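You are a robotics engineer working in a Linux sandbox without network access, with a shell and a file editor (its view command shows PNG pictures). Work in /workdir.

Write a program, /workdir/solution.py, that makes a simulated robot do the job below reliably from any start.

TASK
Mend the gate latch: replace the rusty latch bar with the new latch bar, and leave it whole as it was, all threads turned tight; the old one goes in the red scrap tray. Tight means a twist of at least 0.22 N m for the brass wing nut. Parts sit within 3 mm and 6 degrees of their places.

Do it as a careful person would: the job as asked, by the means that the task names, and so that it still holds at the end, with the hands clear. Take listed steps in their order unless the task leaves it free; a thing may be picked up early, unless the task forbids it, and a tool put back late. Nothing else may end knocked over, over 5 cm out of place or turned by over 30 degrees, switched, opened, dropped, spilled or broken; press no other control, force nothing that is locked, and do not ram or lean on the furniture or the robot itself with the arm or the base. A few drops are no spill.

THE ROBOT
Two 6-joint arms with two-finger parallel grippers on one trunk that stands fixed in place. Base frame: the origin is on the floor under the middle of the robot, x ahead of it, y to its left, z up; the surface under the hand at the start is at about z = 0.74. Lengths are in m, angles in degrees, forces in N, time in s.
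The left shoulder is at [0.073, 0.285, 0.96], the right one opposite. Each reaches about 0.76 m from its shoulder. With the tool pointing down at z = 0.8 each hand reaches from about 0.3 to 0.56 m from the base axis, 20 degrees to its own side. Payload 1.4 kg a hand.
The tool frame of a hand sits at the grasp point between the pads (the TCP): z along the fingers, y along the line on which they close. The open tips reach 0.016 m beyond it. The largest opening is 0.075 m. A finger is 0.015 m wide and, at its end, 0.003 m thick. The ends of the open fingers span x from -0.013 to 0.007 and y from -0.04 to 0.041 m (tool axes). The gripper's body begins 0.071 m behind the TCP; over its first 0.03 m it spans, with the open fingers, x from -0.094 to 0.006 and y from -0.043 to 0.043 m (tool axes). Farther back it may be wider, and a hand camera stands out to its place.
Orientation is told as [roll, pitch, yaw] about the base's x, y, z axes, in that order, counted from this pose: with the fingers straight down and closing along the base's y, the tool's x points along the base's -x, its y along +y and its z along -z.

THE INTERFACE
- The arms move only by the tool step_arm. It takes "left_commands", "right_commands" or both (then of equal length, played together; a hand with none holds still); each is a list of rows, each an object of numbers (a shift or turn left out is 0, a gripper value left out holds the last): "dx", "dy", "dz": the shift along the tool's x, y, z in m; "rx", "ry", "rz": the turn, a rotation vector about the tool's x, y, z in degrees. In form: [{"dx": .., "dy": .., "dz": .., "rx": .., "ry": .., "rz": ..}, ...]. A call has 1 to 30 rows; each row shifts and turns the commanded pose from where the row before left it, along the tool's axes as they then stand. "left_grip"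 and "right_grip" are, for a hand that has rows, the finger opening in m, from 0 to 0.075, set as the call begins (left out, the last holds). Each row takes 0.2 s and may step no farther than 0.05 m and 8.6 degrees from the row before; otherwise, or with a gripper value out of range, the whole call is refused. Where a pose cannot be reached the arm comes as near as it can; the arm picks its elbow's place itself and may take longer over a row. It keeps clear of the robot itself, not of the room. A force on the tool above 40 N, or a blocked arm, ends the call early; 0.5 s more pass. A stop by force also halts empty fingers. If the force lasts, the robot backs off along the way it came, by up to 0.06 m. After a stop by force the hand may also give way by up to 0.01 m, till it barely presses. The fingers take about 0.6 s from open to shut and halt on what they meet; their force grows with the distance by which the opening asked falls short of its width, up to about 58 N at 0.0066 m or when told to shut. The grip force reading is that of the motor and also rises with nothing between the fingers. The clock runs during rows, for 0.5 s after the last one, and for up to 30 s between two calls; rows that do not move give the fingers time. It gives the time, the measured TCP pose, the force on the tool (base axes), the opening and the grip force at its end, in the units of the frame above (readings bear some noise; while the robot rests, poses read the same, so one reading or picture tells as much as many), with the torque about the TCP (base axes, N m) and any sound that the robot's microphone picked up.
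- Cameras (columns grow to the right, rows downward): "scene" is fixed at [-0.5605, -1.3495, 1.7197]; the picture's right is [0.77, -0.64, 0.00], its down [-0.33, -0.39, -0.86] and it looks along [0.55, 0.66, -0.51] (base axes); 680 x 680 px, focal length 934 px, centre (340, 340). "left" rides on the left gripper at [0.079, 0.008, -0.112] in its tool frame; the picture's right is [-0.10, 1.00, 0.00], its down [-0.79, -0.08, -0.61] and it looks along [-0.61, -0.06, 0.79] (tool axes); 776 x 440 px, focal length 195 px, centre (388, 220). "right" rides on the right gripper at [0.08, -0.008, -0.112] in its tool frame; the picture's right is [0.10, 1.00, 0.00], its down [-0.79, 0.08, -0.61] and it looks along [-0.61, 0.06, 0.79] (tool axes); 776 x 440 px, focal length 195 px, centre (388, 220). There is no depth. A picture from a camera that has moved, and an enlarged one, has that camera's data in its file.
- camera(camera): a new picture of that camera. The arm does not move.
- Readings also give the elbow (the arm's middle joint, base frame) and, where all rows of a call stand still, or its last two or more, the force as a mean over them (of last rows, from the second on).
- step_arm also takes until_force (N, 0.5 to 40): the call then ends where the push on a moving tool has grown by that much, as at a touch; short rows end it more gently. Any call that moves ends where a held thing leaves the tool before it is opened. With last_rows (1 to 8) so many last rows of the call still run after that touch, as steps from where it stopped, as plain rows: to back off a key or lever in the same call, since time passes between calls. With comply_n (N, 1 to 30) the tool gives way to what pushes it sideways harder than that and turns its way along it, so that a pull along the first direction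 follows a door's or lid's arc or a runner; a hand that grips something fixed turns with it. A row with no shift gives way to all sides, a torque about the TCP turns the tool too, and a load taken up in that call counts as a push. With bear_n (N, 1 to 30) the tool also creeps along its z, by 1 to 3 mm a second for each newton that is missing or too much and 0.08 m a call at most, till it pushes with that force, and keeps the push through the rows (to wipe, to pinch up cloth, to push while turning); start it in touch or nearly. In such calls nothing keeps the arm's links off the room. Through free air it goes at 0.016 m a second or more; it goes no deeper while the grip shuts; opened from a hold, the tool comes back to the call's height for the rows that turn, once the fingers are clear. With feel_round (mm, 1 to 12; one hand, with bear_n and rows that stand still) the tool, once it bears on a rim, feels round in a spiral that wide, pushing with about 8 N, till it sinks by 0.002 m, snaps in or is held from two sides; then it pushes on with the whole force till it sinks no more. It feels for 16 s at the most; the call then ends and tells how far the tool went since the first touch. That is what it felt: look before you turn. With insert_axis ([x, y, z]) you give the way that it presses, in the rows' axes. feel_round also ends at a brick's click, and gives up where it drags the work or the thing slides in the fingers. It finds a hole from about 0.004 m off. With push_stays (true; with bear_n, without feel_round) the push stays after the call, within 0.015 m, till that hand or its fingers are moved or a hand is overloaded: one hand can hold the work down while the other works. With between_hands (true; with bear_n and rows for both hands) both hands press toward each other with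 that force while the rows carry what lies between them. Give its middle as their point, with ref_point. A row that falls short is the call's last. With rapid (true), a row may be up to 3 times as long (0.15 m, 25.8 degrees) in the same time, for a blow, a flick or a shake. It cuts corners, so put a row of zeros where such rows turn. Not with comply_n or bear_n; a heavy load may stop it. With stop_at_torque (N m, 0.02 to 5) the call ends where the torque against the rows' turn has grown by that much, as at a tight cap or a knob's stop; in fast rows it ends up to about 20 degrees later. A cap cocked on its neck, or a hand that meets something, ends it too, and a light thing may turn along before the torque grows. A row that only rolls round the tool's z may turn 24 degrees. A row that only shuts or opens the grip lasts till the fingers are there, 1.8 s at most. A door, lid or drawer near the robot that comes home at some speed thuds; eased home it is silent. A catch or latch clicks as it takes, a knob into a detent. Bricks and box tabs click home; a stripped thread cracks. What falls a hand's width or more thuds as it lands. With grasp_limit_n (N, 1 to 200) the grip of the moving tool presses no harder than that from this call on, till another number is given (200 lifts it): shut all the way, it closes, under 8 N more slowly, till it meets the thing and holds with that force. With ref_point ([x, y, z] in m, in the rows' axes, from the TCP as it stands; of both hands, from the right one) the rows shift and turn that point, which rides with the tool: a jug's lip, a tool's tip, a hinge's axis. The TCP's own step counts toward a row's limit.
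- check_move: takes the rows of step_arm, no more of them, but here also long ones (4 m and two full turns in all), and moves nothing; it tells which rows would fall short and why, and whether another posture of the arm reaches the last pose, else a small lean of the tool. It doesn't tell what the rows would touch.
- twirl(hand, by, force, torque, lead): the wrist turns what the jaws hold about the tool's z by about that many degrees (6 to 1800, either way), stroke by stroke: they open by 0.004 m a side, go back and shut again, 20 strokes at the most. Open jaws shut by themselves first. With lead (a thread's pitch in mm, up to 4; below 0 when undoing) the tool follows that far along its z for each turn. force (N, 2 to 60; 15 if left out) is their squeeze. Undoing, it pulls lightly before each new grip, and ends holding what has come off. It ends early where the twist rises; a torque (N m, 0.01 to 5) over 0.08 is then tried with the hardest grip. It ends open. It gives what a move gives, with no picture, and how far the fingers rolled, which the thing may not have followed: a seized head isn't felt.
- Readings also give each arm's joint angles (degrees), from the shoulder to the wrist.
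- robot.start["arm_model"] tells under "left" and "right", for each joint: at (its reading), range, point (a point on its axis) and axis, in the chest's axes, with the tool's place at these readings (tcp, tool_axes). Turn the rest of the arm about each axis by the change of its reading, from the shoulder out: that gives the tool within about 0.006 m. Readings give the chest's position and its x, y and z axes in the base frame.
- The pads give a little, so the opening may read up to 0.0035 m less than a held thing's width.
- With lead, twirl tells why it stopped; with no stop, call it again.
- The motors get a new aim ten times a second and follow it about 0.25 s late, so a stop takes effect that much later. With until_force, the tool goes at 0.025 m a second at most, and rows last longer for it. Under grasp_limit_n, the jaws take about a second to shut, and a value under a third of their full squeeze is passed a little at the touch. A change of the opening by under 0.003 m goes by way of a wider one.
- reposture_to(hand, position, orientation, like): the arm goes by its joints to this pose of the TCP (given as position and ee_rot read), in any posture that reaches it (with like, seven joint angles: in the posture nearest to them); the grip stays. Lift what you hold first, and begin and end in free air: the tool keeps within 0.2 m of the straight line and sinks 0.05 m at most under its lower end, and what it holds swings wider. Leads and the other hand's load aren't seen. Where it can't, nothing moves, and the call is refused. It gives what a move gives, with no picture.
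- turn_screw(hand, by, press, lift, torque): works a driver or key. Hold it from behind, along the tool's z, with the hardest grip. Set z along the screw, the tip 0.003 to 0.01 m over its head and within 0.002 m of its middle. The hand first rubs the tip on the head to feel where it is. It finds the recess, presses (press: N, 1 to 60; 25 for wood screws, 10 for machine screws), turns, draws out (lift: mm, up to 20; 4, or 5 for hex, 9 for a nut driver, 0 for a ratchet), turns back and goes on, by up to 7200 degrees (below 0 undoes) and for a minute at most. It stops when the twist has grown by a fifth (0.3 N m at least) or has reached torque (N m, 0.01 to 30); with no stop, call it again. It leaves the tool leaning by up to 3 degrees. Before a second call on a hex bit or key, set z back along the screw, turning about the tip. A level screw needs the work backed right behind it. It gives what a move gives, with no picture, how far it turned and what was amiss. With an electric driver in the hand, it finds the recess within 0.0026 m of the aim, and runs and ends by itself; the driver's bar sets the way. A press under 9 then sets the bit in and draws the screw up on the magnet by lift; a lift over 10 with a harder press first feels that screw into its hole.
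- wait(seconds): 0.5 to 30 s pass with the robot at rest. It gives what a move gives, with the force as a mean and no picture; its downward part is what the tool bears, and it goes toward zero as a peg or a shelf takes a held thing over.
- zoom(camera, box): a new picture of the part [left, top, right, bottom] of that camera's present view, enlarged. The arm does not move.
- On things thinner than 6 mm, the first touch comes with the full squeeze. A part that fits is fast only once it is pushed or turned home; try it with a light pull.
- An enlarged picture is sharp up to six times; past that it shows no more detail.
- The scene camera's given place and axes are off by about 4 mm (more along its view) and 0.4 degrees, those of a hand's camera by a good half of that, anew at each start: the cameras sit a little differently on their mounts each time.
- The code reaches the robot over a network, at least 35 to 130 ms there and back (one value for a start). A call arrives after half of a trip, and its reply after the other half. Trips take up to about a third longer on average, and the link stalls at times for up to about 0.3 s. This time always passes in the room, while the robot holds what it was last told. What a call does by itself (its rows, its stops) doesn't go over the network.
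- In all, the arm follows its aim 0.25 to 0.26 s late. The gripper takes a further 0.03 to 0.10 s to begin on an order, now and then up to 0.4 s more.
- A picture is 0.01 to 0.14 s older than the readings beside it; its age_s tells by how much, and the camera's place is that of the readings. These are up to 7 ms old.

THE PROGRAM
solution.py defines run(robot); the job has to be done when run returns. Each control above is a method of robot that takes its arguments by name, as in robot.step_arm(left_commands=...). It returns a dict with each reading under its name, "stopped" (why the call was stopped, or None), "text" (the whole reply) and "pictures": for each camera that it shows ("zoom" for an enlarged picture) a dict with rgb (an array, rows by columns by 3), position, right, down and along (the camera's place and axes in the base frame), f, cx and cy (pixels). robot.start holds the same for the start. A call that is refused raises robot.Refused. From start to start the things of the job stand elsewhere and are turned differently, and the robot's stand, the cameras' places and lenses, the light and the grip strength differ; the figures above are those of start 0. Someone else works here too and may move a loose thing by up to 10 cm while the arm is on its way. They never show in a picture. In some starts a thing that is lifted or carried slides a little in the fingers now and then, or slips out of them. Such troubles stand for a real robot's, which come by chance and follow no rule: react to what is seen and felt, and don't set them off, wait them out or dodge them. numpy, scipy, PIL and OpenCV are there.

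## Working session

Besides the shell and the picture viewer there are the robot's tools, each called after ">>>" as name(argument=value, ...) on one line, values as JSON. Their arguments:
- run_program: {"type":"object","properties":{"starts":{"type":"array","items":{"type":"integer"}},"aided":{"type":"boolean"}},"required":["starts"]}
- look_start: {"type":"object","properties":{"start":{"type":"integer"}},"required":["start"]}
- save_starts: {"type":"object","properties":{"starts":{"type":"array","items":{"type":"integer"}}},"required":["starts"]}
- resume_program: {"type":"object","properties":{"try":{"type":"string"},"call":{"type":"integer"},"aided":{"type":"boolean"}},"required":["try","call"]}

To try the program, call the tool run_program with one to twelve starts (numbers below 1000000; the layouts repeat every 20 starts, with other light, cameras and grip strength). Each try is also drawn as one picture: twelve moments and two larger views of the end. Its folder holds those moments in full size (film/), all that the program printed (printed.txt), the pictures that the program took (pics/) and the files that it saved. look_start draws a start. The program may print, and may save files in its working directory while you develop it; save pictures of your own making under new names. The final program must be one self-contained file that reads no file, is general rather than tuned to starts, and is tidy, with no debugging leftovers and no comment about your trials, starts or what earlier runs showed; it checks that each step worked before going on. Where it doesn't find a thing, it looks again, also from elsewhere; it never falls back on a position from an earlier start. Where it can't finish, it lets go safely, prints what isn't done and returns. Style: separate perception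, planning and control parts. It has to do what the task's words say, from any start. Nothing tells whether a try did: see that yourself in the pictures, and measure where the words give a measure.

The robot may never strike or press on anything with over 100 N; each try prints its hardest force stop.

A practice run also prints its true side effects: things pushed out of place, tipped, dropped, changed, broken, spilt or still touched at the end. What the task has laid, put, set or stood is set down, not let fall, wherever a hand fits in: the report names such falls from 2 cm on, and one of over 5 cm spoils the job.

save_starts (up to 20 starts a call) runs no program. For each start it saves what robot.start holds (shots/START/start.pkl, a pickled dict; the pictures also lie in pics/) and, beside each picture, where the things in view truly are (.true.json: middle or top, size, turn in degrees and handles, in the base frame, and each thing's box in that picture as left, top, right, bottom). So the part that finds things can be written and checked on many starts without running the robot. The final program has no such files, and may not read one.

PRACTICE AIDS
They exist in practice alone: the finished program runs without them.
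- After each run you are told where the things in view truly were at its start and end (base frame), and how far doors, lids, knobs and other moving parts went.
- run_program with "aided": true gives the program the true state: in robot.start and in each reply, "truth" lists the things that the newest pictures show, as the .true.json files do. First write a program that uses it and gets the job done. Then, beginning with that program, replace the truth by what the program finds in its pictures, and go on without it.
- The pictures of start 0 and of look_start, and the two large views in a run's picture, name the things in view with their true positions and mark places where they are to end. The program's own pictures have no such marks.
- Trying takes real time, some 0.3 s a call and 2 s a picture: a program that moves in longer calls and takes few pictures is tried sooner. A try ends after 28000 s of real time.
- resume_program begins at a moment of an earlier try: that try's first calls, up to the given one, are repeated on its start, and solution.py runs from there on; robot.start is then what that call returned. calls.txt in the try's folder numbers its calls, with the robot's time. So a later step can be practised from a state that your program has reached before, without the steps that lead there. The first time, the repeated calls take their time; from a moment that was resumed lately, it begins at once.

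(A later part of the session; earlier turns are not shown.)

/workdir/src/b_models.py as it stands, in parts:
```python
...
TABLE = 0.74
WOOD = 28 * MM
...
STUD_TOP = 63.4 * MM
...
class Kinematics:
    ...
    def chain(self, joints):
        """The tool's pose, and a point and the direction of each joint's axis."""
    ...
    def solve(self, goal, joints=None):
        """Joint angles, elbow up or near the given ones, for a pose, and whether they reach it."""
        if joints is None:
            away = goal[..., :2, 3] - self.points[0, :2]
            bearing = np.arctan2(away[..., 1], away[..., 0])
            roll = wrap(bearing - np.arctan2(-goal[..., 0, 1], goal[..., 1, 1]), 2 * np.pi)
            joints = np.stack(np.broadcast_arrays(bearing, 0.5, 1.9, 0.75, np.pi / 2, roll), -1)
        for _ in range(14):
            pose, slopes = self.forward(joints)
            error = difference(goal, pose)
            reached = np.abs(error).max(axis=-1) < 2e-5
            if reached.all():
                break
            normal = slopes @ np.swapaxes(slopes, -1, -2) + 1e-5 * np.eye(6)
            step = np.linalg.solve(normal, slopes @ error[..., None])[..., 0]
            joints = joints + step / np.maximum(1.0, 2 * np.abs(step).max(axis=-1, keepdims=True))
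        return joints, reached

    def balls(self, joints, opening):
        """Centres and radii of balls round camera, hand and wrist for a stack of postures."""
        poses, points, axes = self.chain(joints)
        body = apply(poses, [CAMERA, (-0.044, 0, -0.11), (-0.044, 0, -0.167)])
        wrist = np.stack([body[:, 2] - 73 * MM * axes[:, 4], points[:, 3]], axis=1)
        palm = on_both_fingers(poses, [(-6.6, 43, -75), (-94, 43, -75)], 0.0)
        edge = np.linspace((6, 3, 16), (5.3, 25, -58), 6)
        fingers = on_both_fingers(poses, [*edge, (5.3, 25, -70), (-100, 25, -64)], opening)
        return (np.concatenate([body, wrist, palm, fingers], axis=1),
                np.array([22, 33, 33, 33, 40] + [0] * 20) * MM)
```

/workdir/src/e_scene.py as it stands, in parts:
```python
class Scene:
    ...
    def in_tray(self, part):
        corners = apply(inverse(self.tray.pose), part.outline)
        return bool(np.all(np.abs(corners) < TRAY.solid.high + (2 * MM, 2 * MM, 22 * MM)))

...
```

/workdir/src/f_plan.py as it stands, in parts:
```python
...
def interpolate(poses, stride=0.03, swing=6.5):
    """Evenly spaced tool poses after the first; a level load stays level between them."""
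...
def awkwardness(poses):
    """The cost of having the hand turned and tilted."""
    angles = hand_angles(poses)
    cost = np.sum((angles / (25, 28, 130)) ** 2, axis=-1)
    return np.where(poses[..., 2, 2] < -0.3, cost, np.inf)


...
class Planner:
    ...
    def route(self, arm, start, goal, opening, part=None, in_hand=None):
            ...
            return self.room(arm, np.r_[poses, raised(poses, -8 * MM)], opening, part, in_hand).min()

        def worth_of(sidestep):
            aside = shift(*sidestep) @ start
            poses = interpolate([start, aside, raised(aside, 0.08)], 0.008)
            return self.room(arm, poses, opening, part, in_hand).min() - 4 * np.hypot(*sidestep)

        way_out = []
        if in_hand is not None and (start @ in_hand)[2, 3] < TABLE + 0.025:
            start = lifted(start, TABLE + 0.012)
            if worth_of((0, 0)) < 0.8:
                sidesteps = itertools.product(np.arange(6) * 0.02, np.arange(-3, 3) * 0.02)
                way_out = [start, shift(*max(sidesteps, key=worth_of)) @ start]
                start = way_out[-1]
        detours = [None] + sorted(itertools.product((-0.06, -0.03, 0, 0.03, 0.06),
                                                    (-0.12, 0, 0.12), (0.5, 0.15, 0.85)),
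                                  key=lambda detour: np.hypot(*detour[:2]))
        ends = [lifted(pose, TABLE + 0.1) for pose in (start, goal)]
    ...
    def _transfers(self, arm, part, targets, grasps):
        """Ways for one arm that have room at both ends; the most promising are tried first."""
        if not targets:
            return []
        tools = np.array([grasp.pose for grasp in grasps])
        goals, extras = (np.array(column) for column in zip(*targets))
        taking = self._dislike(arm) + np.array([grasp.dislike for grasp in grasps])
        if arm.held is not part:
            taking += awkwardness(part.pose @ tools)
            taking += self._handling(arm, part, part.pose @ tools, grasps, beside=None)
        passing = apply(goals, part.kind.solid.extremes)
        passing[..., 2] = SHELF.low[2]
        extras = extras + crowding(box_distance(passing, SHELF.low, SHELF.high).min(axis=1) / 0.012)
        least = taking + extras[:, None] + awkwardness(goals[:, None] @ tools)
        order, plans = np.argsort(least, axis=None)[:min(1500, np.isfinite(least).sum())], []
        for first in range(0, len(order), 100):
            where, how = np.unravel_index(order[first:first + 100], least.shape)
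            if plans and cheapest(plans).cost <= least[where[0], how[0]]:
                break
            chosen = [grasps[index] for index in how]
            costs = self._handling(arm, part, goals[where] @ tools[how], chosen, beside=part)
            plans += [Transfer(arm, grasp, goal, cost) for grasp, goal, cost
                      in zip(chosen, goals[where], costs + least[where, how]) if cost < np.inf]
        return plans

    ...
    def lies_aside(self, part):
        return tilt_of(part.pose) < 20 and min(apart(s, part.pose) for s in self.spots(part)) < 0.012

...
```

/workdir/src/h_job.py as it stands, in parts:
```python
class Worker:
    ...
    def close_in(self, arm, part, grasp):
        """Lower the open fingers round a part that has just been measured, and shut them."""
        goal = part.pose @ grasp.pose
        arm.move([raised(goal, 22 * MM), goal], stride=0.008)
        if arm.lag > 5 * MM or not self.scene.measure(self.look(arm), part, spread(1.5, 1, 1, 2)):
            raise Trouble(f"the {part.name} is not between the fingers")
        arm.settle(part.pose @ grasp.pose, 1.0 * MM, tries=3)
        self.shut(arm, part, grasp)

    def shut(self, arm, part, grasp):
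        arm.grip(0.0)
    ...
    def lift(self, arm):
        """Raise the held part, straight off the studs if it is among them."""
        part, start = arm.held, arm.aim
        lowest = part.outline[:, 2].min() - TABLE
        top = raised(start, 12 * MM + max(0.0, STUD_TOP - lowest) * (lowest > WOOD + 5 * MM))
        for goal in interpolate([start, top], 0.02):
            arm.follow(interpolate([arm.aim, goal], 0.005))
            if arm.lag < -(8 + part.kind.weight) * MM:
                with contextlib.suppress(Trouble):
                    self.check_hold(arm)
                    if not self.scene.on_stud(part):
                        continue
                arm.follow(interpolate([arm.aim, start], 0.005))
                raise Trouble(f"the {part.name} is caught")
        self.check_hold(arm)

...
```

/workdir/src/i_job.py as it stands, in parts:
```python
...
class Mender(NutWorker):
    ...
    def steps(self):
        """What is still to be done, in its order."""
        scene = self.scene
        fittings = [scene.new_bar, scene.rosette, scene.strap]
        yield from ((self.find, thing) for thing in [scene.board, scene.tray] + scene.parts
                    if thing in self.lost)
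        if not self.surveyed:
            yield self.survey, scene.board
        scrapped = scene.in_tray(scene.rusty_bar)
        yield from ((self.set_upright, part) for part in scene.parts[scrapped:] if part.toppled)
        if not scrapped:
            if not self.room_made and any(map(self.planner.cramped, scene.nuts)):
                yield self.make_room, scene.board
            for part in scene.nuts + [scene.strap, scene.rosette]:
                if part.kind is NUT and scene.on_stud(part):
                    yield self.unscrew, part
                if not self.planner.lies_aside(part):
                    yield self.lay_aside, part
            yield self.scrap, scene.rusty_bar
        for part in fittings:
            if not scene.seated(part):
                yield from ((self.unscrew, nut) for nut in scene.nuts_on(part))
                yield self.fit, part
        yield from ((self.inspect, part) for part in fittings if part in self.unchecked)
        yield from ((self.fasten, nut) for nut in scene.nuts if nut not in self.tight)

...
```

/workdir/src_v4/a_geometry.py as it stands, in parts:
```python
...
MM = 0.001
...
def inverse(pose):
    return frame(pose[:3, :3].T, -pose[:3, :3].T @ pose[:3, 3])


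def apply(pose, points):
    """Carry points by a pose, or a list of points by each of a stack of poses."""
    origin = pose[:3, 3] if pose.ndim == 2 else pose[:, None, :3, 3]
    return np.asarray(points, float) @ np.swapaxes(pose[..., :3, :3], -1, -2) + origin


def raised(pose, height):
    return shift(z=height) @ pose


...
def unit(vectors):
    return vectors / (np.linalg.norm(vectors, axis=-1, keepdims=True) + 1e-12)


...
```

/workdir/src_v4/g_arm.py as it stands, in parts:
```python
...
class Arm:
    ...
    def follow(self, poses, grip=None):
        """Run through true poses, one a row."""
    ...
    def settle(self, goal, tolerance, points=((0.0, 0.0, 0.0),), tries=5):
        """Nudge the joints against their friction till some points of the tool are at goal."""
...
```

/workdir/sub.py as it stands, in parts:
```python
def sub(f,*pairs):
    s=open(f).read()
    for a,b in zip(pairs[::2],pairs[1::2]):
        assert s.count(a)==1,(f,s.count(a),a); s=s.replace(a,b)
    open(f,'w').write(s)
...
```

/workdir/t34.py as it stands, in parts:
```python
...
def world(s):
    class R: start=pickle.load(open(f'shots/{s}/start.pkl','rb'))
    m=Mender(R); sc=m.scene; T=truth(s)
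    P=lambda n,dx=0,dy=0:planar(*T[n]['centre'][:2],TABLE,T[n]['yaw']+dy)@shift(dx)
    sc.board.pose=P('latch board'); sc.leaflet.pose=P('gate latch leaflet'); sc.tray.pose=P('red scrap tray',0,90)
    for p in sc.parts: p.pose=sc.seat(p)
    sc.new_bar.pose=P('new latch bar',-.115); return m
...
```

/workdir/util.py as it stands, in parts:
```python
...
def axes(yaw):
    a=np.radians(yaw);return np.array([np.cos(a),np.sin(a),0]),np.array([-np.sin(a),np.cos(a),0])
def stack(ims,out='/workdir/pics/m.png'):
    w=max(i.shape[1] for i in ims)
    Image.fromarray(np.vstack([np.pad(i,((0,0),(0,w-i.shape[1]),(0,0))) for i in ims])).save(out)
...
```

```bash
cd /workdir; cat src/d_scene.py src/e_scene.py
```

```text
class Calibration:
    """A Kalman filter for the board's place and for the errors of both arms' readings.

    Each arm has joint offsets, joint play, a passing error that fades as the arm moves away
    from where it last saw the board, and errors of its own place and of its camera's mount."""

    SIDES = ("left", "right")
    PRIORS = {"offset": np.array([0.8, 0.9, 0.9, 3.0, 2.5, 3.0]) * DEG,
              "play": np.array([0.06, 0.03, 0.03, 0.03, 0.08, 0.08]) * DEG,
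              "passing": np.array([0.08, 0.15, 0.2, 0.2, 0.12, 0.12]) * DEG,
              "stand": spread(25, 10, 0.8, 0.01),
              "mount": spread(1.8, 1.8, 0.15, 0.15)}
    FADE = 25 * DEG

    def __init__(self):
        self.at, deviations = {}, [np.array([0.5, 0.5, 3.0])]
        for count, (side, name) in enumerate(itertools.product(self.SIDES, self.PRIORS)):
            self.at[side, name] = slice(3 + 6 * count, 9 + 6 * count)
            deviations.append(self.PRIORS[name])
        self.covariance = np.diag(np.concatenate(deviations) ** 2)
        self.state = np.zeros(len(self.covariance))
        self.last_joints = {side: np.zeros(6) for side in self.SIDES}
        for side in self.SIDES:
            self.state[self.at[side, "play"]] = np.array([0.15, 0, 0, 0, 0.05, 0.05]) * DEG

    @property
    def board(self):
        return planar(self.state[0], self.state[1], TABLE, self.state[2] / DEG)

    @property
    def board_is_rough(self):
        return self.covariance[0, 0] > 0.04 ** 2

    def reset_board(self, pose):
        self.state[:3] = pose[0, 3], pose[1, 3], yaw_of(pose) * DEG
        self.covariance[:3], self.covariance[:, :3] = 0.0, 0.0
        self.covariance[:3, :3] = np.diag([0.05, 0.05, 0.3]) ** 2

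    def _fade(self, side, joints):
        return np.exp(-np.linalg.norm(joints - self.last_joints[side]) / self.FADE)

    def joint_error(self, side, joints, play):
        """True minus read joint angles; play tells which way each joint last moved."""
        offset, slack, passing = (self.state[self.at[side, name]]
                                  for name in ("offset", "play", "passing"))
        return offset - slack * play + self._fade(side, joints) * passing

    def offset(self, side):
        return self.state[self.at[side, "offset"]]

    def stand(self, side):
        """The shift and turn of the arm as a whole."""
        return SHOULDERS @ from_vector(self.state[self.at[side, "stand"]]) @ inverse(SHOULDERS)

    def anchor(self, arm):
        """Take in that the hand's position, unlike its turn, is read right to some millimetres."""
        def predict():
            return self.stand(arm.side) @ arm.kinematics.chain(joints + self.offset(arm.side))[0]

        ahead = SHOULDERS @ shift(0.29, arm.kinematics.points[0, 1]) @ FINGERS_DOWN
        joints, _ = arm.kinematics.solve(ahead)
        self.update(predict, Fit(ahead, information=np.diag(spread(2.5, 2, 90, 90) ** -2)), np.inf)

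    def mount(self, arm):
        return displaced(arm.given_mount, self.state[self.at[arm.side, "mount"]])

    def camera(self, arm):
        return arm.pose @ self.mount(arm)

    def advance(self, arm):
        """Carry the passing error over to the arm's present posture."""
        where, fade = self.at[arm.side, "passing"], 0.9 * self._fade(arm.side, arm.joints)
        self.state[where] *= fade
        self.covariance[where] *= fade
        self.covariance[:, where] *= fade
        self.covariance[where, where] += (1 - fade ** 2) * np.diag(self.PRIORS["passing"] ** 2)
        self.covariance[:3, :3] += np.diag([0.05 * MM, 0.05 * MM, 0.02 * DEG]) ** 2
        self.last_joints[arm.side] = arm.joints

    def _slopes(self, predict):
        back, columns = inverse(predict()), []
        for index in range(len(self.state)):
            self.state[index] += 1e-5
            columns.append(to_vector(back @ predict()) / 1e-5)
            self.state[index] -= 1e-5
        return np.transpose(columns)

    def uncertainty(self, predict):
        slopes = self._slopes(predict)
        return np.sqrt(np.diag(slopes @ self.covariance @ slopes.T))

    def update(self, predict, fit, gate):
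        """Take in a measurement of the pose that predict() gives, unless it is too far off."""
        noise = np.linalg.inv(fit.information + np.eye(6))
        noise += np.diag(spread(0.03, 0.05, 0.03, 0.02) ** 2)
        before = self.state.copy()
        for _ in range(2):
            slopes = self._slopes(predict)
            surprise = to_vector(inverse(predict()) @ fit.pose) + slopes @ (self.state - before)
            weight = np.linalg.inv(slopes @ self.covariance @ slopes.T + noise)
            gain = self.covariance @ slopes.T @ weight
            self.state = before + gain @ surprise
        if surprise @ weight @ surprise > gate ** 2:
            self.state = before
            return False
        self.covariance -= gain @ slopes @ self.covariance
        self.covariance = (self.covariance + self.covariance.T) / 2
        return True
class Scene:
    """Where everything is, in the base frame, as the hand cameras have last seen it."""

    ROUND_THE_FINGERS = [208, 50, 568, 254]
    LIKELY = 0.7
    SURE = 0.83

    def __init__(self, robot):
        self.robot, self.calibration = robot, Calibration()
        self.white = {side: View(robot.start["pictures"][side]).white for side in Calibration.SIDES}
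        pivot = np.array(STUDS["pivot"]) * MM
        self.board = Thing("latch board", BOARD)
        self.tray = Thing("scrap tray", TRAY)
        self.leaflet = Thing("leaflet", LEAFLET)
        self.rusty_bar = Thing("rusty bar", RUSTY_BAR, shift(*pivot, 37 * MM))
        self.new_bar = Thing("new bar", NEW_BAR, shift(*pivot, 37 * MM))
        self.rosette = Thing("rosette", ROSETTE, shift(*pivot, 45 * MM))
        self.strap = Thing("strap", STRAP, shift(55 * MM, 0, 46 * MM))
        self.nuts = [Thing(f"{name} wing nut", NUT,
                           shift(x * MM, y * MM, (53 if name == "pivot" else 54) * MM))
                     for name, (x, y) in STUDS.items()]
        self.parts = [self.rusty_bar, self.new_bar, self.rosette, self.strap] + self.nuts
        self._leaflet_views, self._leaflet_places = [], []

    def bodies(self, but=None, base=np.eye(4)):
        """Solid and pose of the board, the tray, the parts and the robot's shelf."""
        return [(TRAY_WALLS if thing is self.tray else thing.kind.solid, base @ thing.pose)
                for thing in [self.board, self.tray] + self.parts
                if thing is not but and thing.pose is not None] + [(SHELF, base)]

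    def clearance(self, part, pose):
        """How far a part at a pose would be from the nearest other body."""
        points = apply(pose, part.kind.solid.points[::3])
        return min(solid.distance(apply(inverse(where), points)).min()
                   for solid, where in self.bodies(part))

    def ground(self, points):
        """The height of the table, the tray's floor, the board or its plate under points."""
        heights = np.full(len(points), TABLE)
        for thing, height in ((self.tray, TRAY_FLOOR), (self.board, WOOD)):
            if thing.pose is not None:
                local = apply(inverse(thing.pose), points) * (1, 1, 0)
                heights[np.all(np.abs(local) < thing.kind.solid.high, axis=1)] = TABLE + height
        return heights + PLATE * (BOARD.solid.distance(local + (0, 0, WOOD + PLATE / 2)) < 0)

    def seat(self, part):
        return self.board.pose @ part.seat

    def from_seat(self, part):
        return inverse(self.seat(part)) @ part.pose

    def on_stud(self, part):
        """Whether a part's holes are round their studs."""
        studs = np.array(part.kind.holes) * MM
        holes = apply(self.from_seat(part), studs)
        gaps = np.linalg.norm((holes[:, None] - studs)[..., :2], axis=2).min(axis=1)
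        return (gaps.max() < 3 * MM and tilt_of(part.pose) < 20
                and holes[:, 2].max() + part.seat[2, 3] < STUD_TOP - 0.4 * MM)

    def seated(self, part):
        """Whether a part is down in its place, and turned as it should be."""
        seen = self.from_seat(part)
        askew = 0.0 if part.kind is NUT else wrap(yaw_of(seen), part.kind.symmetry)
        return (self.on_stud(part) and abs(askew) < 4 and tilt_of(seen) < 4
                and apart(seen, np.eye(4), [part.kind.solid.middle]) < 2.2 * MM)

    def nuts_on(self, part):
        """The nuts that are on the studs which go through a part."""
        nuts = self.nuts[1:] if part is self.strap else self.nuts[:1]
        return [nut for nut in nuts if self.on_stud(nut)]

    def in_tray(self, part):
        corners = apply(inverse(self.tray.pose), part.outline)
        return bool(np.all(np.abs(corners) < TRAY.solid.high + (2 * MM, 2 * MM, 22 * MM)))

    def picture(self, arm, wide=False):
        """A new view that knows its true place and what the hand hides in it."""
        if wide:
            reply = self.robot.camera(camera=arm.side)
        else:
            reply = self.robot.zoom(camera=arm.side, box=self.ROUND_THE_FINGERS)
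        view = View(reply["pictures"][arm.side if wide else "zoom"], self.white[arm.side])
        view.pose = self.calibration.camera(arm)
        tool = inverse(self.calibration.mount(arm))
        view.blinds = [(finger, tool @ shift(y=side * arm.opening / 2), 0.8 * MM)
                       for side, finger in FINGERS.items()] + [(PALM, tool, 0.0)]
        return view

    def calibrate_mount(self, arm):
        """Learn from the fingers in the picture how the camera sits on the hand."""
        view = self.picture(arm)
        view.blinds = view.blinds[-1:]
        for side, finger in FINGERS.items():
            def predict():
                return inverse(self.calibration.mount(arm)) @ shift(y=side * arm.opening / 2)

            fit = fit_solid(view, finger, predict(), spread(2.5, 2.5, 0.2, 0.2), 5 * MM, tries=8)
            if fit.support > 0.6:
                self.calibration.update(predict, fit, gate=6)

    def glimpse_board(self, view):
        """Take the likeliest rough place of the board in a wide view. Tells if there is one."""
        below = shift(view.pose[0, 3] + 0.12, view.pose[1, 3], TABLE)
        poses = search(view, BOARD, self.places(self.board, below, 0.45), 1)
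        if poses and self.board.pose is None:
            self.board.pose = poses[0]
            for part in self.parts:
                part.pose = None if part is self.new_bar else self.seat(part)
        if poses:
            self._relocate_board(poses[0])
        return bool(poses)

    def align(self, arm, view):
        """Correct the arm by the board in its view. False if the board ought to show but does not."""
        calibration = self.calibration

        def predict():
            return inverse(calibration.camera(arm)) @ calibration.board

        calibration.advance(arm)
        sigma, fit = calibration.uncertainty(predict), Fit(predict())
        if sigma[:3].max() < 5 * MM:
            fit = self._fit_board(view, fit.pose, 3 * sigma, 4 * MM, 6)
            if fit.count < (50 if fit.support >= self.LIKELY else 120):
                return True
        if fit.support < self.LIKELY:
            fit = self._seek_board(view)
        if fit.support < self.LIKELY or fit.count < 50:
            return False
        if calibration.board_is_rough or not calibration.update(predict, fit, gate=7):
            self._relocate_board(view.pose @ fit.pose)
            if not calibration.update(predict, fit, gate=10):
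                return False
        self._sight_shelf(arm, view)
        self._follow_board([self.tray, self.leaflet] + self.parts)
        view.pose = calibration.camera(arm)
        return True

    def _fit_board(self, view, guess, sigma, reach, tries):
        covers = self.bodies(self.board, guess @ inverse(self.board.pose))
        return fit_solid(view, BOARD.solid, guess, sigma, reach, covers, tries, 0.87)

    def _seek_board(self, view):
        """The best fit of the board in a view whose own place is known only roughly."""
        best = Fit(None)
        for pose in search(view, BOARD, self.places(self.board, self.board.pose, 0.15), 3):
            fit = Fit(inverse(view.pose) @ pose)
            for scale in (1.0, 0.6, 0.3):
                fit = self._fit_board(view, fit.pose, scale * spread(8, 12, 4, 2), 8 * MM, 15)
                best = max(best, fit, key=lambda each: each.support)
            if best.support > self.SURE:
                break
        return best

    def _sight_shelf(self, arm, view):
        """Tie an arm to the base frame by the edge of the shelf, if its camera looks over that."""
        def predict():
            return inverse(self.calibration.camera(arm))

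        sigma = self.calibration.uncertainty(predict)
        if view.pose[0, 3] < SHELF.high[0] and sigma[5] > 0.2 * DEG:
            fit = fit_solid(view, SHELF, predict(), spread(10, 0.1, 0.01, 3), 12 * MM, tries=8)
            if fit.support > 0.9 and fit.count > 25:
                fit.information /= 100
                self.calibration.update(predict, fit, gate=5)

    def _relocate_board(self, pose):
        """The board has been found elsewhere, with all that lies on it."""
        self.calibration.reset_board(pose)
        self._follow_board([part for part in self.parts if part.pose is not None
                            and self.ground(part.middle[None])[0] >= TABLE + WOOD])

    def _follow_board(self, things):
        """Take the board's newest estimate, and let some things keep their places beside it."""
        change = self.calibration.board @ inverse(self.board.pose)
        for thing in things:
            if thing.pose is not None:
                thing.pose = change @ thing.pose
        self.board.pose = self.calibration.board

    def places(self, thing, near, radius):
        """The places round a pose where the middle of a thing's underside might be."""
        kind = thing.kind
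        ticks = np.arange(-radius, radius, kind.coarseness * MM)
        places = np.dstack(np.meshgrid(ticks, ticks, TABLE)).reshape(-1, 3)
        places = places[np.linalg.norm(places[:, :2], axis=1) <= radius] + (*near[:2, 3], 0)
        if thing in self.parts:
            places[:, 2] = self.ground(places)
            upper = places[places[:, 2] >= TABLE + WOOD] + (0, 0, 20 * MM)
            places = np.r_[places, upper, apply(self.seat(thing), [kind.solid.middle * (1, 1, 0)])]
        return places[(places[:, 0] > 0.05) & (places[:, 0] < 0.75)]

    def _judge(self, view, thing, guess, sigma, reach, tries, least_seen):
        """A fit in the base frame, made anew from where it ends for as long as that is far off.

        It has no support if little of the thing is seen or it could not lie like that."""
        kind, to_camera = thing.kind, inverse(view.pose)
        others, guess = self.bodies(thing, to_camera), to_camera @ guess
        fit = fit_solid(view, kind.solid, guess, sigma, reach, others, tries)
        for _ in range(3):
            if fit.support < 0.5 or np.all(np.abs(to_vector(inverse(guess) @ fit.pose)) < sigma):
                break
            guess = fit.pose if thing in self.parts else to_camera @ on_table(view.pose @ fit.pose)
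            again = fit_solid(view, kind.solid, guess, sigma, reach, others, tries)
            if again.support * again.count < 0.97 * fit.support * fit.count:
                break
            fit = again
        whole = len(kind.solid.visible_edges(inverse(fit.pose)[:3, 3]))
        fit.paint = paint_share(view, kind, fit.pose, others)
        fit.pose = view.pose @ fit.pose
        if fit.count < least_seen * whole or not self._fits_in(thing, fit.pose):
            fit.support = 0.0
        return fit

    def _fits_in(self, thing, pose):
        if thing not in self.parts:
            return tilt_of(pose) < 7 and abs(pose[2, 3] - TABLE) < 0.02
        middle = apply(pose, thing.kind.solid.middle)
        twins = [other for other in self.parts if other.kind is thing.kind and other is not thing]
        return (apply(pose, thing.kind.solid.extremes)[:, 2].min() > TABLE - 12 * MM
                and self.clearance(thing, pose) > -6 * MM
                and all(np.linalg.norm(twin.middle - middle) > 13 * MM for twin in twins))

    def measure(self, view, thing, sigma=spread(3, 1.5, 1.5, 4), guesses=None, least=LIKELY):
        """Measure a thing about where it is thought to be. Tells whether it is there."""
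        if thing.toppled and not guesses:
            guesses = [thing.pose @ turn(z=spin) for spin in (0, -WING_DOWN, WING_DOWN)]
            seen = self.measure(view, thing, spread(3, 3, 4, 4), guesses, least - 0.1)
            self._keep_on_ground(view, thing)
            return seen
        fit = max((self._judge(view, thing, guess, sigma, 3.5 * MM, 8, 0.25)
                   for guess in guesses or [thing.pose]), key=lambda each: each.support)
        if fit.support >= least:
            thing.pose = fit.pose
        return fit.support >= least

    def measure_held(self, view, arm):
        """Measure the part in a hand; it may have slid, or swung about the line of the grip."""
        part, pinch = arm.held, arm.pose @ shift(z=FINGERTIP - 4 * MM)
        guesses = [pinch @ turn(y=angle) @ inverse(pinch) @ arm.pose @ arm.in_hand
                   for angle in sorted(range(-36, 37, 3), key=abs)]
        return (self.measure(view, part, spread(1.5, 1.5, 2, 2), guesses[:1])
                or self.measure(view, part, spread(3, 3, 2, 3), guesses))

    def seek(self, view, thing, near, radius, least=LIKELY):
        """Search a view for a thing within radius of a pose. Returns how well it was seen."""
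        kind, step = thing.kind, thing.kind.coarseness
        sigma = spread(step + 1, 5, 7, 7) if thing in self.parts else spread(step, 4, 0.7, 3)
        known = [(kind.solid, inverse(view.pose) @ twin.pose) for twin in self.parts
                 if twin.kind is kind and twin is not thing]
        fits = [self._judge(view, thing, pose, sigma, 1.5 * step * MM, 6, kind.least_seen)
                for pose in search(view, kind, self.places(thing, near, radius), 8, known)]
        fits = [fit for fit in fits if fit.support >= least and fit.paint > 0.2]
        if not fits:
            return 0.0
        best = max(fits, key=lambda fit: fit.support + 0.2 * fit.paint)
        if thing.pose is not None and tilt_of(best.pose) < 45:
            change = yaw_of(best.pose) - yaw_of(thing.pose)
            best.pose = best.pose @ turn(z=wrap(change, kind.symmetry) - change)
        thing.pose = best.pose
        if thing.toppled:
            self._keep_on_ground(view, thing)
        elif thing in self.parts:
            self._keep_above_seat(view, thing)
        elif thing is self.tray:
            self._slide_tray(view)
        return best.support

    def sight_leaflet(self, view):
        """The hand hides much of the leaflet: take the place that suits all views so far best.

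        Returns how many of the views bear that place out."""
        board, leaflet = self.board.pose, self.leaflet
        self._leaflet_views.append((view, inverse(board) @ view.pose))
        if self.seek(view, leaflet, shift(0.2) @ board, 0.2, 0.6):
            self._leaflet_places.append(inverse(board) @ on_table(leaflet.pose))
        if not self._leaflet_places:
            return 0
        supports = np.array([[fit_solid(each, LEAFLET.solid, inverse(camera) @ place,
                                        spread(8, 3, 0.5, 2), 12 * MM, tries=6).support
                              for each, camera in self._leaflet_views]
                             for place in self._leaflet_places])
        totals = supports.sum(axis=1)
        best = np.flatnonzero(totals > totals.max() - 0.1)[-1]
        leaflet.pose = board @ self._leaflet_places[best]
        return np.sum(supports[best] > 0.8)

    def _slide_tray(self, view):
        """Edges tell the tray's ends poorly: slide it lengthwise till it covers what is red."""
        to_camera, pose = inverse(view.pose), on_table(self.tray.pose)
        covers = self.bodies(self.tray, to_camera) + [(SHELF, to_camera @ shift(8 * MM))]
        rim = np.dstack(np.meshgrid(np.arange(-200, 201), np.arange(-40, 41, 5), 29)) * MM
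        points = apply(to_camera @ pose, rim.reshape(-1, 3))
        red, lit = (view.paint_map(paint)[view.cells(points)] for paint in (RED, WELL_LIT))
        votes = (red - (1 - red) * lit) * view.shows(points, covers)
        cover = np.convolve(votes.reshape(rim.shape[:2]).mean(axis=0), np.ones(301), "valid")
        slides = np.arange(-50, 51)[cover > cover.max() - 0.5]
        self.tray.pose = pose @ shift(slides.mean() * MM)

    def _keep_above_seat(self, view, part):
        """A picture tells depth least well: a part that seems sunk into its seat is nearer."""
        sunk, sight = -self.from_seat(part)[2, 3], (view.pose - part.pose)[:3, 3]
        if sunk > 0 and apart(part.pose, self.seat(part)) < 0.01:
            part.pose = shift(*sight * sunk / sight[2]) @ part.pose

    def _keep_on_ground(self, view, part):
        """A toppled part touches the ground. It is taken as level, whichever wing is down."""
        part.pose = part.pose @ turn(z=-np.arctan(part.pose[2, 0] / part.pose[2, 1]) / DEG)
        sunk = self.ground(part.middle[None])[0] - part.outline[:, 2].min()
        sight = view.pose[:3, 3] - part.middle
        if abs(sunk) < 0.02:
            part.pose = shift(*sight * sunk / sight[2]) @ part.pose
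```

```bash
cd /workdir; cat sub.py t48.py; cat mock.py | head -120; cat t42.py t16.py; cat par.sh p2.sh
```

```text
def sub(f,*pairs):
    s=open(f).read()
    for a,b in zip(pairs[::2],pairs[1::2]):
        assert s.count(a)==1,(f,s.count(a),a); s=s.replace(a,b)
    open(f,'w').write(s)
def cut(f,a,b,new):
    s=open(f).read(); i=s.index(a); j=s.index(b,i+1) if b else len(s); open(f,'w').write(s[:i]+new+s[j:])
from t34 import *
m=world(0); rng=np.random.default_rng(0)
for a in m.arms.values():
    k=a.kinematics; print(a.side,k.axes.round(2).tolist(),(k.limits/DEG).round().tolist(),k.home/DEG)
    sg=1 if a.side=='left' else -1
    P=np.array([hand_pose((rng.uniform(.2,.48),sg*rng.uniform(-.15,.4),rng.uniform(.76,.9)),(0,rng.uniform(-25,25),rng.uniform(-150,150))) for _ in range(2000)])
    q,ok=k.solve(P); inl=np.all((q>k.limits[0])&(q<k.limits[1]),axis=1); print(ok.mean(),(ok&inl).mean())
# kinematic mock of robot and perception: tests the job logic only. usage: mock.py SEED... (env SLIP=prob per row, MOVE=1)
import os,sys,pickle,time,io
from solution import *
import solution as S
from util import truth
SLIP=float(os.environ.get('SLIP',0)); MOVE=int(os.environ.get('MOVE',0)); NSLIP=int(os.environ.get('NSLIP',1))
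class W:
    class Refused(Exception): pass
    def __init__(w,seed):
        w.rng=np.random.default_rng(seed); s=seed%20; w.start=pickle.load(open(f'shots/{s}/start.pkl','rb')); T=truth(s)
        w.m=Mender(w); w.sc=sc=w.m.scene; w.T={t.name:t for t in sc.parts+[sc.board,sc.tray,sc.leaflet]}
        P=lambda n,dx=0,dy=0:planar(*T[n]['centre'][:2],TABLE,T[n]['yaw']+dy)@shift(dx)
        sc.board.pose=P('latch board'); sc.leaflet.pose=P('gate latch leaflet'); sc.tray.pose=P('red scrap tray',0,90)
        for p in sc.parts: p.pose=sc.seat(p)
        sc.new_bar.pose=P('new latch bar',-.115)
        w.h={n:0.0 for n in sc.nuts}; w.clock=0; w.ev=[]; w.slips=0; w.moved=False; w.worst=(1,)
        w.A={k:dict(cmd=a.read_pose,q=a.joints,pose=a.read_pose,o=.075,held=None,ih=None,T=0,k=a.kinematics) for k,a in w.m.arms.items()}
    def floor(w,p,pose):
        """how far the part has to be raised"""
        sc=w.sc; pts=apply(pose,p.kind.solid.points); need=(sc.ground(pts)-pts[:,2]).max()
        loc=inverse(sc.seat(p))@pose; H=np.array(p.kind.holes)*MM; holes=apply(loc,H); gap=np.linalg.norm((holes[:,None]-H)[...,:2],axis=2).min(1).max()
        top=STUD_TOP-p.seat[2,3]; was=apply(sc.from_seat(p),H)[:,2].max()<top-.5*MM and gap<6*MM
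        if gap<10*MM and tilt_of(pose)<30:
            fits=was or gap<(2*MM if p.kind is NUT else 1*MM)
            need=max(need,((8*MM if p.kind is NUT else 0) if fits else top)-holes[:,2].min())
        return need
    def land(w,p):
        pose=p.pose; fall=-w.floor(p,pose)
        if fall>.02: w.ev.append(f'fall {p.name} {fall*1e3:.0f}')
        roll=0
        if tilt_of(pose)>45 or fall>.02: roll=tilt_of(p.kind.rests[w.rng.integers(len(p.kind.rests)) if tilt_of(pose)<45 else 1])
        if tilt_of(pose)>80 and fall<=.02: new=pose
        else:
          for i in range(200):
            yaw=np.arctan2(pose[1,0],pose[0,0])/DEG; j=(fall>.02)*(1+i/5)
            new=planar(*(pose[:2,3]+j*w.rng.normal(size=2)*.012),pose[2,3],yaw+j*w.rng.normal()*(60 if p.kind is NUT else 8))@turn(x=roll)
            if not j or w.sc.clearance(p,raised(new,w.floor(p,new)+MM))>0: break
        p.pose=raised(new,w.floor(p,new))
        if w.sc.on_stud(p): p.pose[:2,3]=w.sc.seat(p)[:2,3]
    def step_arm(w,rapid=False,**kw):
        side=[k for k in kw if k.endswith('commands')][0].split('_')[0]; A=w.A[side]; sc=w.sc; text=''; stopped=None; rows=kw[side+'_commands']; g=kw.get(side+'_grip')
        assert 1<=len(rows)<=30
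        if g is not None:
            assert 0<=g<=.075
            if A['held'] and g>A['o']+MM:
                p=A['held']; A['held']=None
                if w.h.get(p) is None: w.land(p)
            if not A['held']:
                old,A['o']=A['o'],g
                for p in sc.parts:
                    q=apply(inverse(A['pose'])@p.pose,p.kind.solid.points); q=q[(q[:,0]>-8*MM)&(q[:,0]<6*MM)&(q[:,2]<16*MM)&(q[:,2]>-.03)&(abs(q[:,1])<old/2+MM)]
                    if len(q) and np.ptp(q[:,1])>g:
                        A['held']=p; A['o']=np.ptp(q[:,1])-1.5*MM; A['ih']=shift(y=-(q[:,1].max()+q[:,1].min())/2*(not sc.on_stud(p)))@inverse(A['pose'])@p.pose
        for r in rows:
            v=np.array([r.get(k,0) for k in Arm.ROW]); lim=3 if rapid else 1
            if np.linalg.norm(v[:3])>.05*lim or np.linalg.norm(v[3:])>8.6*lim: raise w.Refused('row too long')
            A['cmd']=A['cmd']@from_vector(v*[1,1,1,DEG,DEG,DEG]); k=A['k']; qc,ok=k.solve(A['cmd'],A['q']); p=A['held']; w.clock+=.2
            lo,hi=k.limits.copy(); lo[2]=0
            if not ok or (qc<lo).any() or (qc>hi).any(): text='out of reach'; A['cmd']=A['pose']; break
            if p:
                dq=p.kind.weight*k.forward(qc)[1][:,2]/Arm.STIFFNESS
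                for share in (1,.75,.5,.25,0):
                    if w.floor(p,k.chain(np.clip(A['q'],qc-share*dq-Arm.FRICTION,qc-share*dq+Arm.FRICTION))[0]@A['ih'])<=0: break
                qc=qc-share*dq
            q=np.clip(A['q'],qc-Arm.FRICTION,qc+Arm.FRICTION); pose=k.chain(q)[0]; A['T']=0
            if p is sc.rusty_bar and any(h is not None for h in w.h.values()):
                step=shift(max(0,pose[0,3]-A['pose'][0,3]-.025)); pose=step@A['pose']; q,_=k.solve(pose,q)
                for t in [sc.board]+[t for t in sc.parts if t is not sc.new_bar]: t.pose=step@t.pose
                if step[0,3] and 'slid' not in w.ev: w.ev.append('slid')
            elif p:
                d=wrap(yaw_of(pose@A['ih'])-yaw_of(p.pose))
                if w.h.get(p) is None:
                    need=w.floor(p,pose@A['ih']); pose=raised(pose,max(0,need))
                    if (need>0 or share<1) and np.linalg.norm((pose-A['pose'])[:2,3])<.006: pose[:2,3]=A['pose'][:2,3]
                    p.pose=pose@A['ih']
                    if need>.015: w.ev.append(f'press {p.name} {need*1e3:.0f}')
                    if p.kind is NUT and need>0 and d<-3 and sc.on_stud(p): w.h[p]=8*MM
                    if need<-.004 and w.rng.random()<SLIP*3: A['ih']=turn(y=w.rng.normal()*3)@shift(z=abs(w.rng.normal())*MM)@A['ih']
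                    if need<-.004 and w.slips<NSLIP and w.rng.random()<SLIP:
                        w.slips+=1; A['held']=None; A['o']=0; w.land(p); w.ev.append(f'slip {p.name} tilt{tilt_of(p.pose):.0f}'); text='the held thing left the tool'
                else:
                    w.h[p]=max(w.h[p]+PITCH*d/360,-PITCH*40/360); A['T']=.06*(d<0)+max(0,-w.h[p])/PITCH*360*.021
                    p.pose=sc.seat(p)@planar(0,0,w.h[p],yaw_of(sc.from_seat(p))+d); pose=shift(*(p.pose-pose@A['ih'])[:3,3])@pose
                    if w.h[p]>8.3*MM: w.h[p]=None
                q,_=k.solve(pose,q)
            A['q'],A['pose']=q,pose
            if text: stopped=text; A['cmd']=pose; break
            w.trail.append((pose,A['o']))
        if w.trail:
            near=min(sc.parts,key=lambda t:np.linalg.norm(t.middle-A['pose'][:3,3]))
            rm=S.Planner.room(w.m.planner,w.m.arms[side],[t[0] for t in w.trail],A['o'],A['held'] or near,None).min(); w.trail.clear()
            w.worst=min(w.worst,(round(float(rm),2),round(w.clock)))
        w.clock+=.6; o=dict(text=text,stopped=stopped,clock=w.clock)
        for s,B in w.A.items():
            o.update({s+'_position':B['pose'][:3,3],s+'_ee_rot':hand_angles(B['pose']),s+'_joint angles':np.insert(B['q'],2,0)/DEG,s+'_opening':B['o'],s+'_wrist_force':np.zeros(3),s+'_ft_torque':[0,0,B['T']]})
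        for t in [sc.new_bar]:
            if MOVE and not w.moved and not A['held'] and np.linalg.norm(A['pose'][:3,3]-t.middle)<.13:
                w.moved=True
                for i in range(99):
                    a=w.rng.random()*6.3; new=shift(*(w.rng.uniform(.04,.1)*np.array([np.cos(a),np.sin(a),0])))@t.pose; pts=apply(new,t.kind.solid.extremes)
                    if sc.clearance(t,new)>.02 and pts[:,0].min()>sc.tray.pose[0,3]-.16 and LEAFLET.solid.distance(apply(inverse(sc.leaflet.pose),pts)).min()>.02 and pts[:,0].max()<sc.leaflet.pose[0,3]+.05: t.pose=new; w.ev.append('moved'); break
        return o
    trail=[]
class V: pass
def sees(v,t):
    p=apply(inverse(v.pose),t.middle); return p[2]>0 and abs(p[0]/p[2])<(1.9 if v.wide else .9) and (-1.1 if v.wide else -.85)<p[1]/p[2]<(1.1 if v.wide else .17)
def picture(sc,arm,wide=False):
    v=V(); v.pose=sc.calibration.camera(arm); v.wide=wide; w.clock+=1; w.pics+=1; return v
def near(th,guess):
    t=w.T[th.name].pose
    return t if guess is None else min((t@turn(z=a) for a in range(0,360,th.kind.symmetry)),key=lambda p:apart(p,guess,th.kind.solid.extremes))
def measure(sc,v,th,sigma=spread(3,1.5,1.5,4),guesses=None,least=0):
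    for guess in guesses or [th.pose]:
        t=near(th,guess); ok=sees(v,w.T[th.name]) and np.all(abs(to_vector(inverse(guess)@t))<2*sigma+spread(2,2,2,2))
        if ok: th.pose=t; break
    return ok
def seek(sc,v,th,nr,radius,least=.7):
    ok=(sees(v,w.T[th.name]) or th is sc.leaflet) and np.linalg.norm((w.T[th.name].middle-nr[:3,3])[:2])<radius and least<=.95
    if ok: th.pose=near(th,th.pose)
    return .95*ok
# planner: righting a toppled nut from random places
import time
from t34 import *
for s in map(int,sys.argv[1:]):
    rng=np.random.default_rng(s); out=[]
    for i in range(6):
        m=world(s); sc=m.scene; pl=m.planner; nut=sc.nuts[rng.integers(3)]
        if i%2:
            for p in sc.nuts+[sc.strap,sc.rosette]:
                if p is not nut and (p.kind is NUT or i==1): p.pose=min(pl.free_spots(p),key=lambda x:x[1])[0]
        while 1:
            c=apply(sc.board.pose,(rng.uniform(-.18,.14),rng.uniform(-.11,.11) if i>3 else rng.uniform(-.06,.06),0)); 
            nut.pose=planar(*c[:2],sc.ground(c[None])[0],rng.uniform(0,360))@(resting(123,0,13.3) if i==2 else resting(90,0,8.55))
            if sc.clearance(nut,raised(nut.pose,MM))>0: break
        t0=time.time(); onward=lambda: pl.transfer(nut,pl.righting_spots(nut)); o=f'{(inverse(sc.board.pose)@nut.pose)[:2,3].round(3)*1e3}'.replace('.','').replace(' ',',').replace(',,',',')
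        def d(p): return f' {p.arm.side[0]}{"a"*(p.grasp.width<.02)}{hand_angles(nut.pose@p.grasp.pose)[1]:.0f}>{hand_angles(p.target@p.grasp.pose)[1]:.0f} c{p.cost:.0f}'
        p=onward()
        if not p:
            r=pl.relay_spots(nut,onward); p=pl.transfer(nut,r)
            if p: o+=f' R{len(r)}'+d(p); nut.pose=p.target; p=onward()
            else: o+=f' NONE{len(r)} x{c[0]:.2f}'
        if p: o+=d(p)
        out.append(o+f' {time.time()-t0:.0f}s')
    print(s,' |'.join(out),flush=True)
import pickle,time,sys
from solution import *
from util import truth
np.set_printoptions(suppress=True, linewidth=200, precision=0)
def setup(s):
    st=pickle.load(open(f'shots/{s%20}/start.pkl','rb')); T=truth(s)
    class R: start=st
    m=Mender(R); sc=m.scene
    P=lambda n,dx=0,dy=0:planar(*T[n]['centre'][:2],TABLE,T[n]['yaw']+dy)@shift(dx)
    sc.board.pose=P('latch board'); sc.leaflet.pose=P('gate latch leaflet'); sc.tray.pose=P('red scrap tray',0,90)
    for p in sc.parts: p.pose=sc.seat(p)
    sc.new_bar.pose=P('new latch bar',-.115); return m
def plan(m):
    sc=m.scene; pl=m.planner
    def tr(p,tg,arms=None,gr=None):
        t=pl.transfer(p,tg,arms,gr)
        if not t: raise Trouble(p.name)
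        pl.active=t.arm; g=t.grasp.pose; a,b=hand_angles(p.pose@g),hand_angles(t.target@g)
        if p.kind is NUT: print(f'>{(inverse(sc.board.pose)@t.target)[:2,3]*1e3}c{t.cost:.1f}',end=' ')
        else:
            w,r=pl.route(t.arm,p.pose@g,t.target@g,t.grasp.width,p,inverse(g))
            print(f'|{p.name[:3]} {t.arm.side[0]}{a[1]:.0f} y{a[2]:.0f}>{b[2]:.0f} c{t.cost:.1f}'+(f' r{r:.1f}' if r<.8 else '')+('*' if len(w)>2 else ''),end='')
        p.pose=t.target
    try:
        for n in sc.nuts:
            t=pl.turning(n); pl.active=t.arm; print(f'|{t.arm.side[0]}{t.lean} /{t.period} c{t.cost:.1f}',end=''); n.pose=raised(n.pose,.02); t.arm.held=n
            tr(n,pl.free_spots(n),[t.arm],[nut_grasp(t.high,t.lean)]); t.arm.held=None
        for p in(sc.strap,sc.rosette): tr(p,pl.free_spots(p))
        tr(sc.rusty_bar,pl.tray_spots(sc.rusty_bar)); tr(sc.new_bar,[(sc.seat(sc.new_bar),0)])
    except Trouble as e: print('FAIL',e,end='')
if __name__=='__main__':
  for s in map(int,sys.argv[1:]):
    t0=time.time(); print(s,end=''); plan(setup(s)); print(f' {time.time()-t0:.0f}s')
export OMP_NUM_THREADS=1 OPENBLAS_NUM_THREADS=1; python3 $1 0 1 2 3 4 5 6 7 8 9 > /tmp/a 2>&1 & python3 $1 10 11 12 13 14 15 16 17 18 19 >/tmp/b 2>&1; wait; cat /tmp/a /tmp/b
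# p2.sh "script args" items... : split items over two processes
export OMP_NUM_THREADS=1 OPENBLAS_NUM_THREADS=1; c=$1; shift; A=""; B=""; i=0; for x in "$@"; do if [ $((i%2)) = 0 ]; then A="$A $x"; else B="$B $x"; fi; i=$((i+1)); done
python3 $c $A > /tmp/a 2>&1 & python3 $c $B > /tmp/b 2>&1; wait; cat /tmp/a /tmp/b
```

```bash
cd /workdir; cat > e.py <<'EOF'
from sub import *
sub('src/b_models.py',
"""            joints = np.stack(np.broadcast_arrays(bearing, 0.5, 1.9, 0.75, np.pi / 2, roll), -1)
""","""            joints = np.stack(np.broadcast_arrays(bearing, 0.5, 1.9, 0.75, np.pi / 2, roll), -1)
            joints[..., [0, 5]] *= np.sign(self.axes[0, 2])
""",
"""        poses, points, axes = self.chain(joints)
        body =""","""        poses, points, _ = self.chain(joints)
        body =""",
"""        wrist = np.stack([body[:, 2] - 73 * MM * axes[:, 4], points[:, 3]], axis=1)
""","""        motor = body[:, 2] + 73 * MM * unit(points[:, 4] - body[:, 2])
        wrist = np.stack([motor, points[:, 3]], axis=1)
""")
sub('src/f_plan.py',
"""            taking += awkwardness(part.pose @ tools)
""","""            taking += awkwardness(part.pose @ tools) * (4 if part.toppled else 1)
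""",
"""        A load that lies partly under the robot's shelf is first drawn out from there.\"\"\"""",
"""        A load that lies partly under something is first drawn out from there.\"\"\"""",
"""        if in_hand is not None and (start @ in_hand)[2, 3] < TABLE + 0.025:
""","""        if in_hand is not None and ((start @ in_hand)[2, 3] < TABLE + 0.025 or part.toppled):
""")
sub('src/h_job.py',
"""        arm.settle(part.pose @ grasp.pose, 1.0 * MM, tries=3)
        self.shut""","""        arm.settle(part.pose @ grasp.pose, 1.0 * MM, tries=3)
        if part.toppled:
            arm.follow([raised(arm.aim, -3.5 * MM)])
        self.shut""",
"""        top = raised(start, 12 * MM + max(0.0, STUD_TOP - lowest) * (lowest > WOOD + 5 * MM))
        for goal in interpolate([start, top], 0.02):""",
"""        rise = 12 * MM + max(0.0, STUD_TOP - lowest) * (lowest > WOOD + 5 * MM)
        for goal in interpolate([start, raised(start, 7 * MM if part.toppled else rise)], 0.02):""")
sub('src/i_job.py',
"""        scrapped = scene.in_tray(scene.rusty_bar)
        yield from ((self.set_upright, part) for part in scene.parts[scrapped:] if part.toppled)
        if not scrapped:
""","""        if not scene.in_tray(scene.rusty_bar):
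""",
"""                if not self.planner.lies_aside(part):
                    yield self.lay_aside, part
            yield self.scrap, scene.rusty_bar
""","""                if not (part.toppled or self.planner.lies_aside(part)):
                    yield self.lay_aside, part
            yield self.set_upright if scene.rusty_bar.toppled else self.scrap, scene.rusty_bar
        yield from ((self.set_upright, part) for part in fittings + scene.nuts if part.toppled)
""")
EOF
python3 e.py && sh mk.sh dev.py && python3 t48.py && python3 - <<'EOF'
from t34 import *
m=world(0)
for a in m.arms.values():
    k=a.kinematics; q=a.joints[None]; P,pts,ax=k.chain(q); c,r=k.balls(q,0.0)
    print(a.side, (apply(inverse(P[0]),pts[0,3:])*1e3).round(), (apply(inverse(P[0]),c[0,:5])*1e3).round())
EOF
```

```text
left [[0.0, 0.0, -1.0], [0.75, 0.66, 0.0], [0.75, 0.66, 0.0], [0.75, 0.66, 0.0], [0.66, -0.75, 0.01], [-0.01, 0.0, 1.0]] [[-148.0, -88.0, 30.0, -88.0, 2.0, -118.0], [173.0, 118.0, 175.0, 88.0, 178.0, 118.0]] [48.6 25.8 75.7 78.1 90.3 48.4]
0.903 0.677
right [[0.0, 0.0, 1.0], [-0.12, 0.99, 0.0], [-0.12, 0.99, 0.0], [-0.12, 0.99, 0.0], [-0.99, -0.12, -0.01], [0.0, 0.01, -1.0]] [[-148.0, -88.0, 30.0, -88.0, 2.0, -118.0], [173.0, 118.0, 175.0, 88.0, 178.0, 118.0]] [  6.8   0.9 107.   71.8  89.7   6.8]
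0.911 0.7025
left [[ -44.    0. -240.]
 [ -70.  -29. -166.]
 [ -44.    0. -131.]] [[  88.   -0. -122.]
 [ -44.   -0. -110.]
 [ -44.   -0. -167.]
 [ -93.  -55. -166.]
 [ -44.    0. -240.]]
right [[ -44.    0. -240.]
 [ -83.    5. -166.]
 [ -44.   -0. -131.]] [[  88.    0. -122.]
 [ -44.    0. -110.]
 [ -44.    0. -167.]
 [-116.    9. -166.]
 [ -44.    0. -240.]]
```

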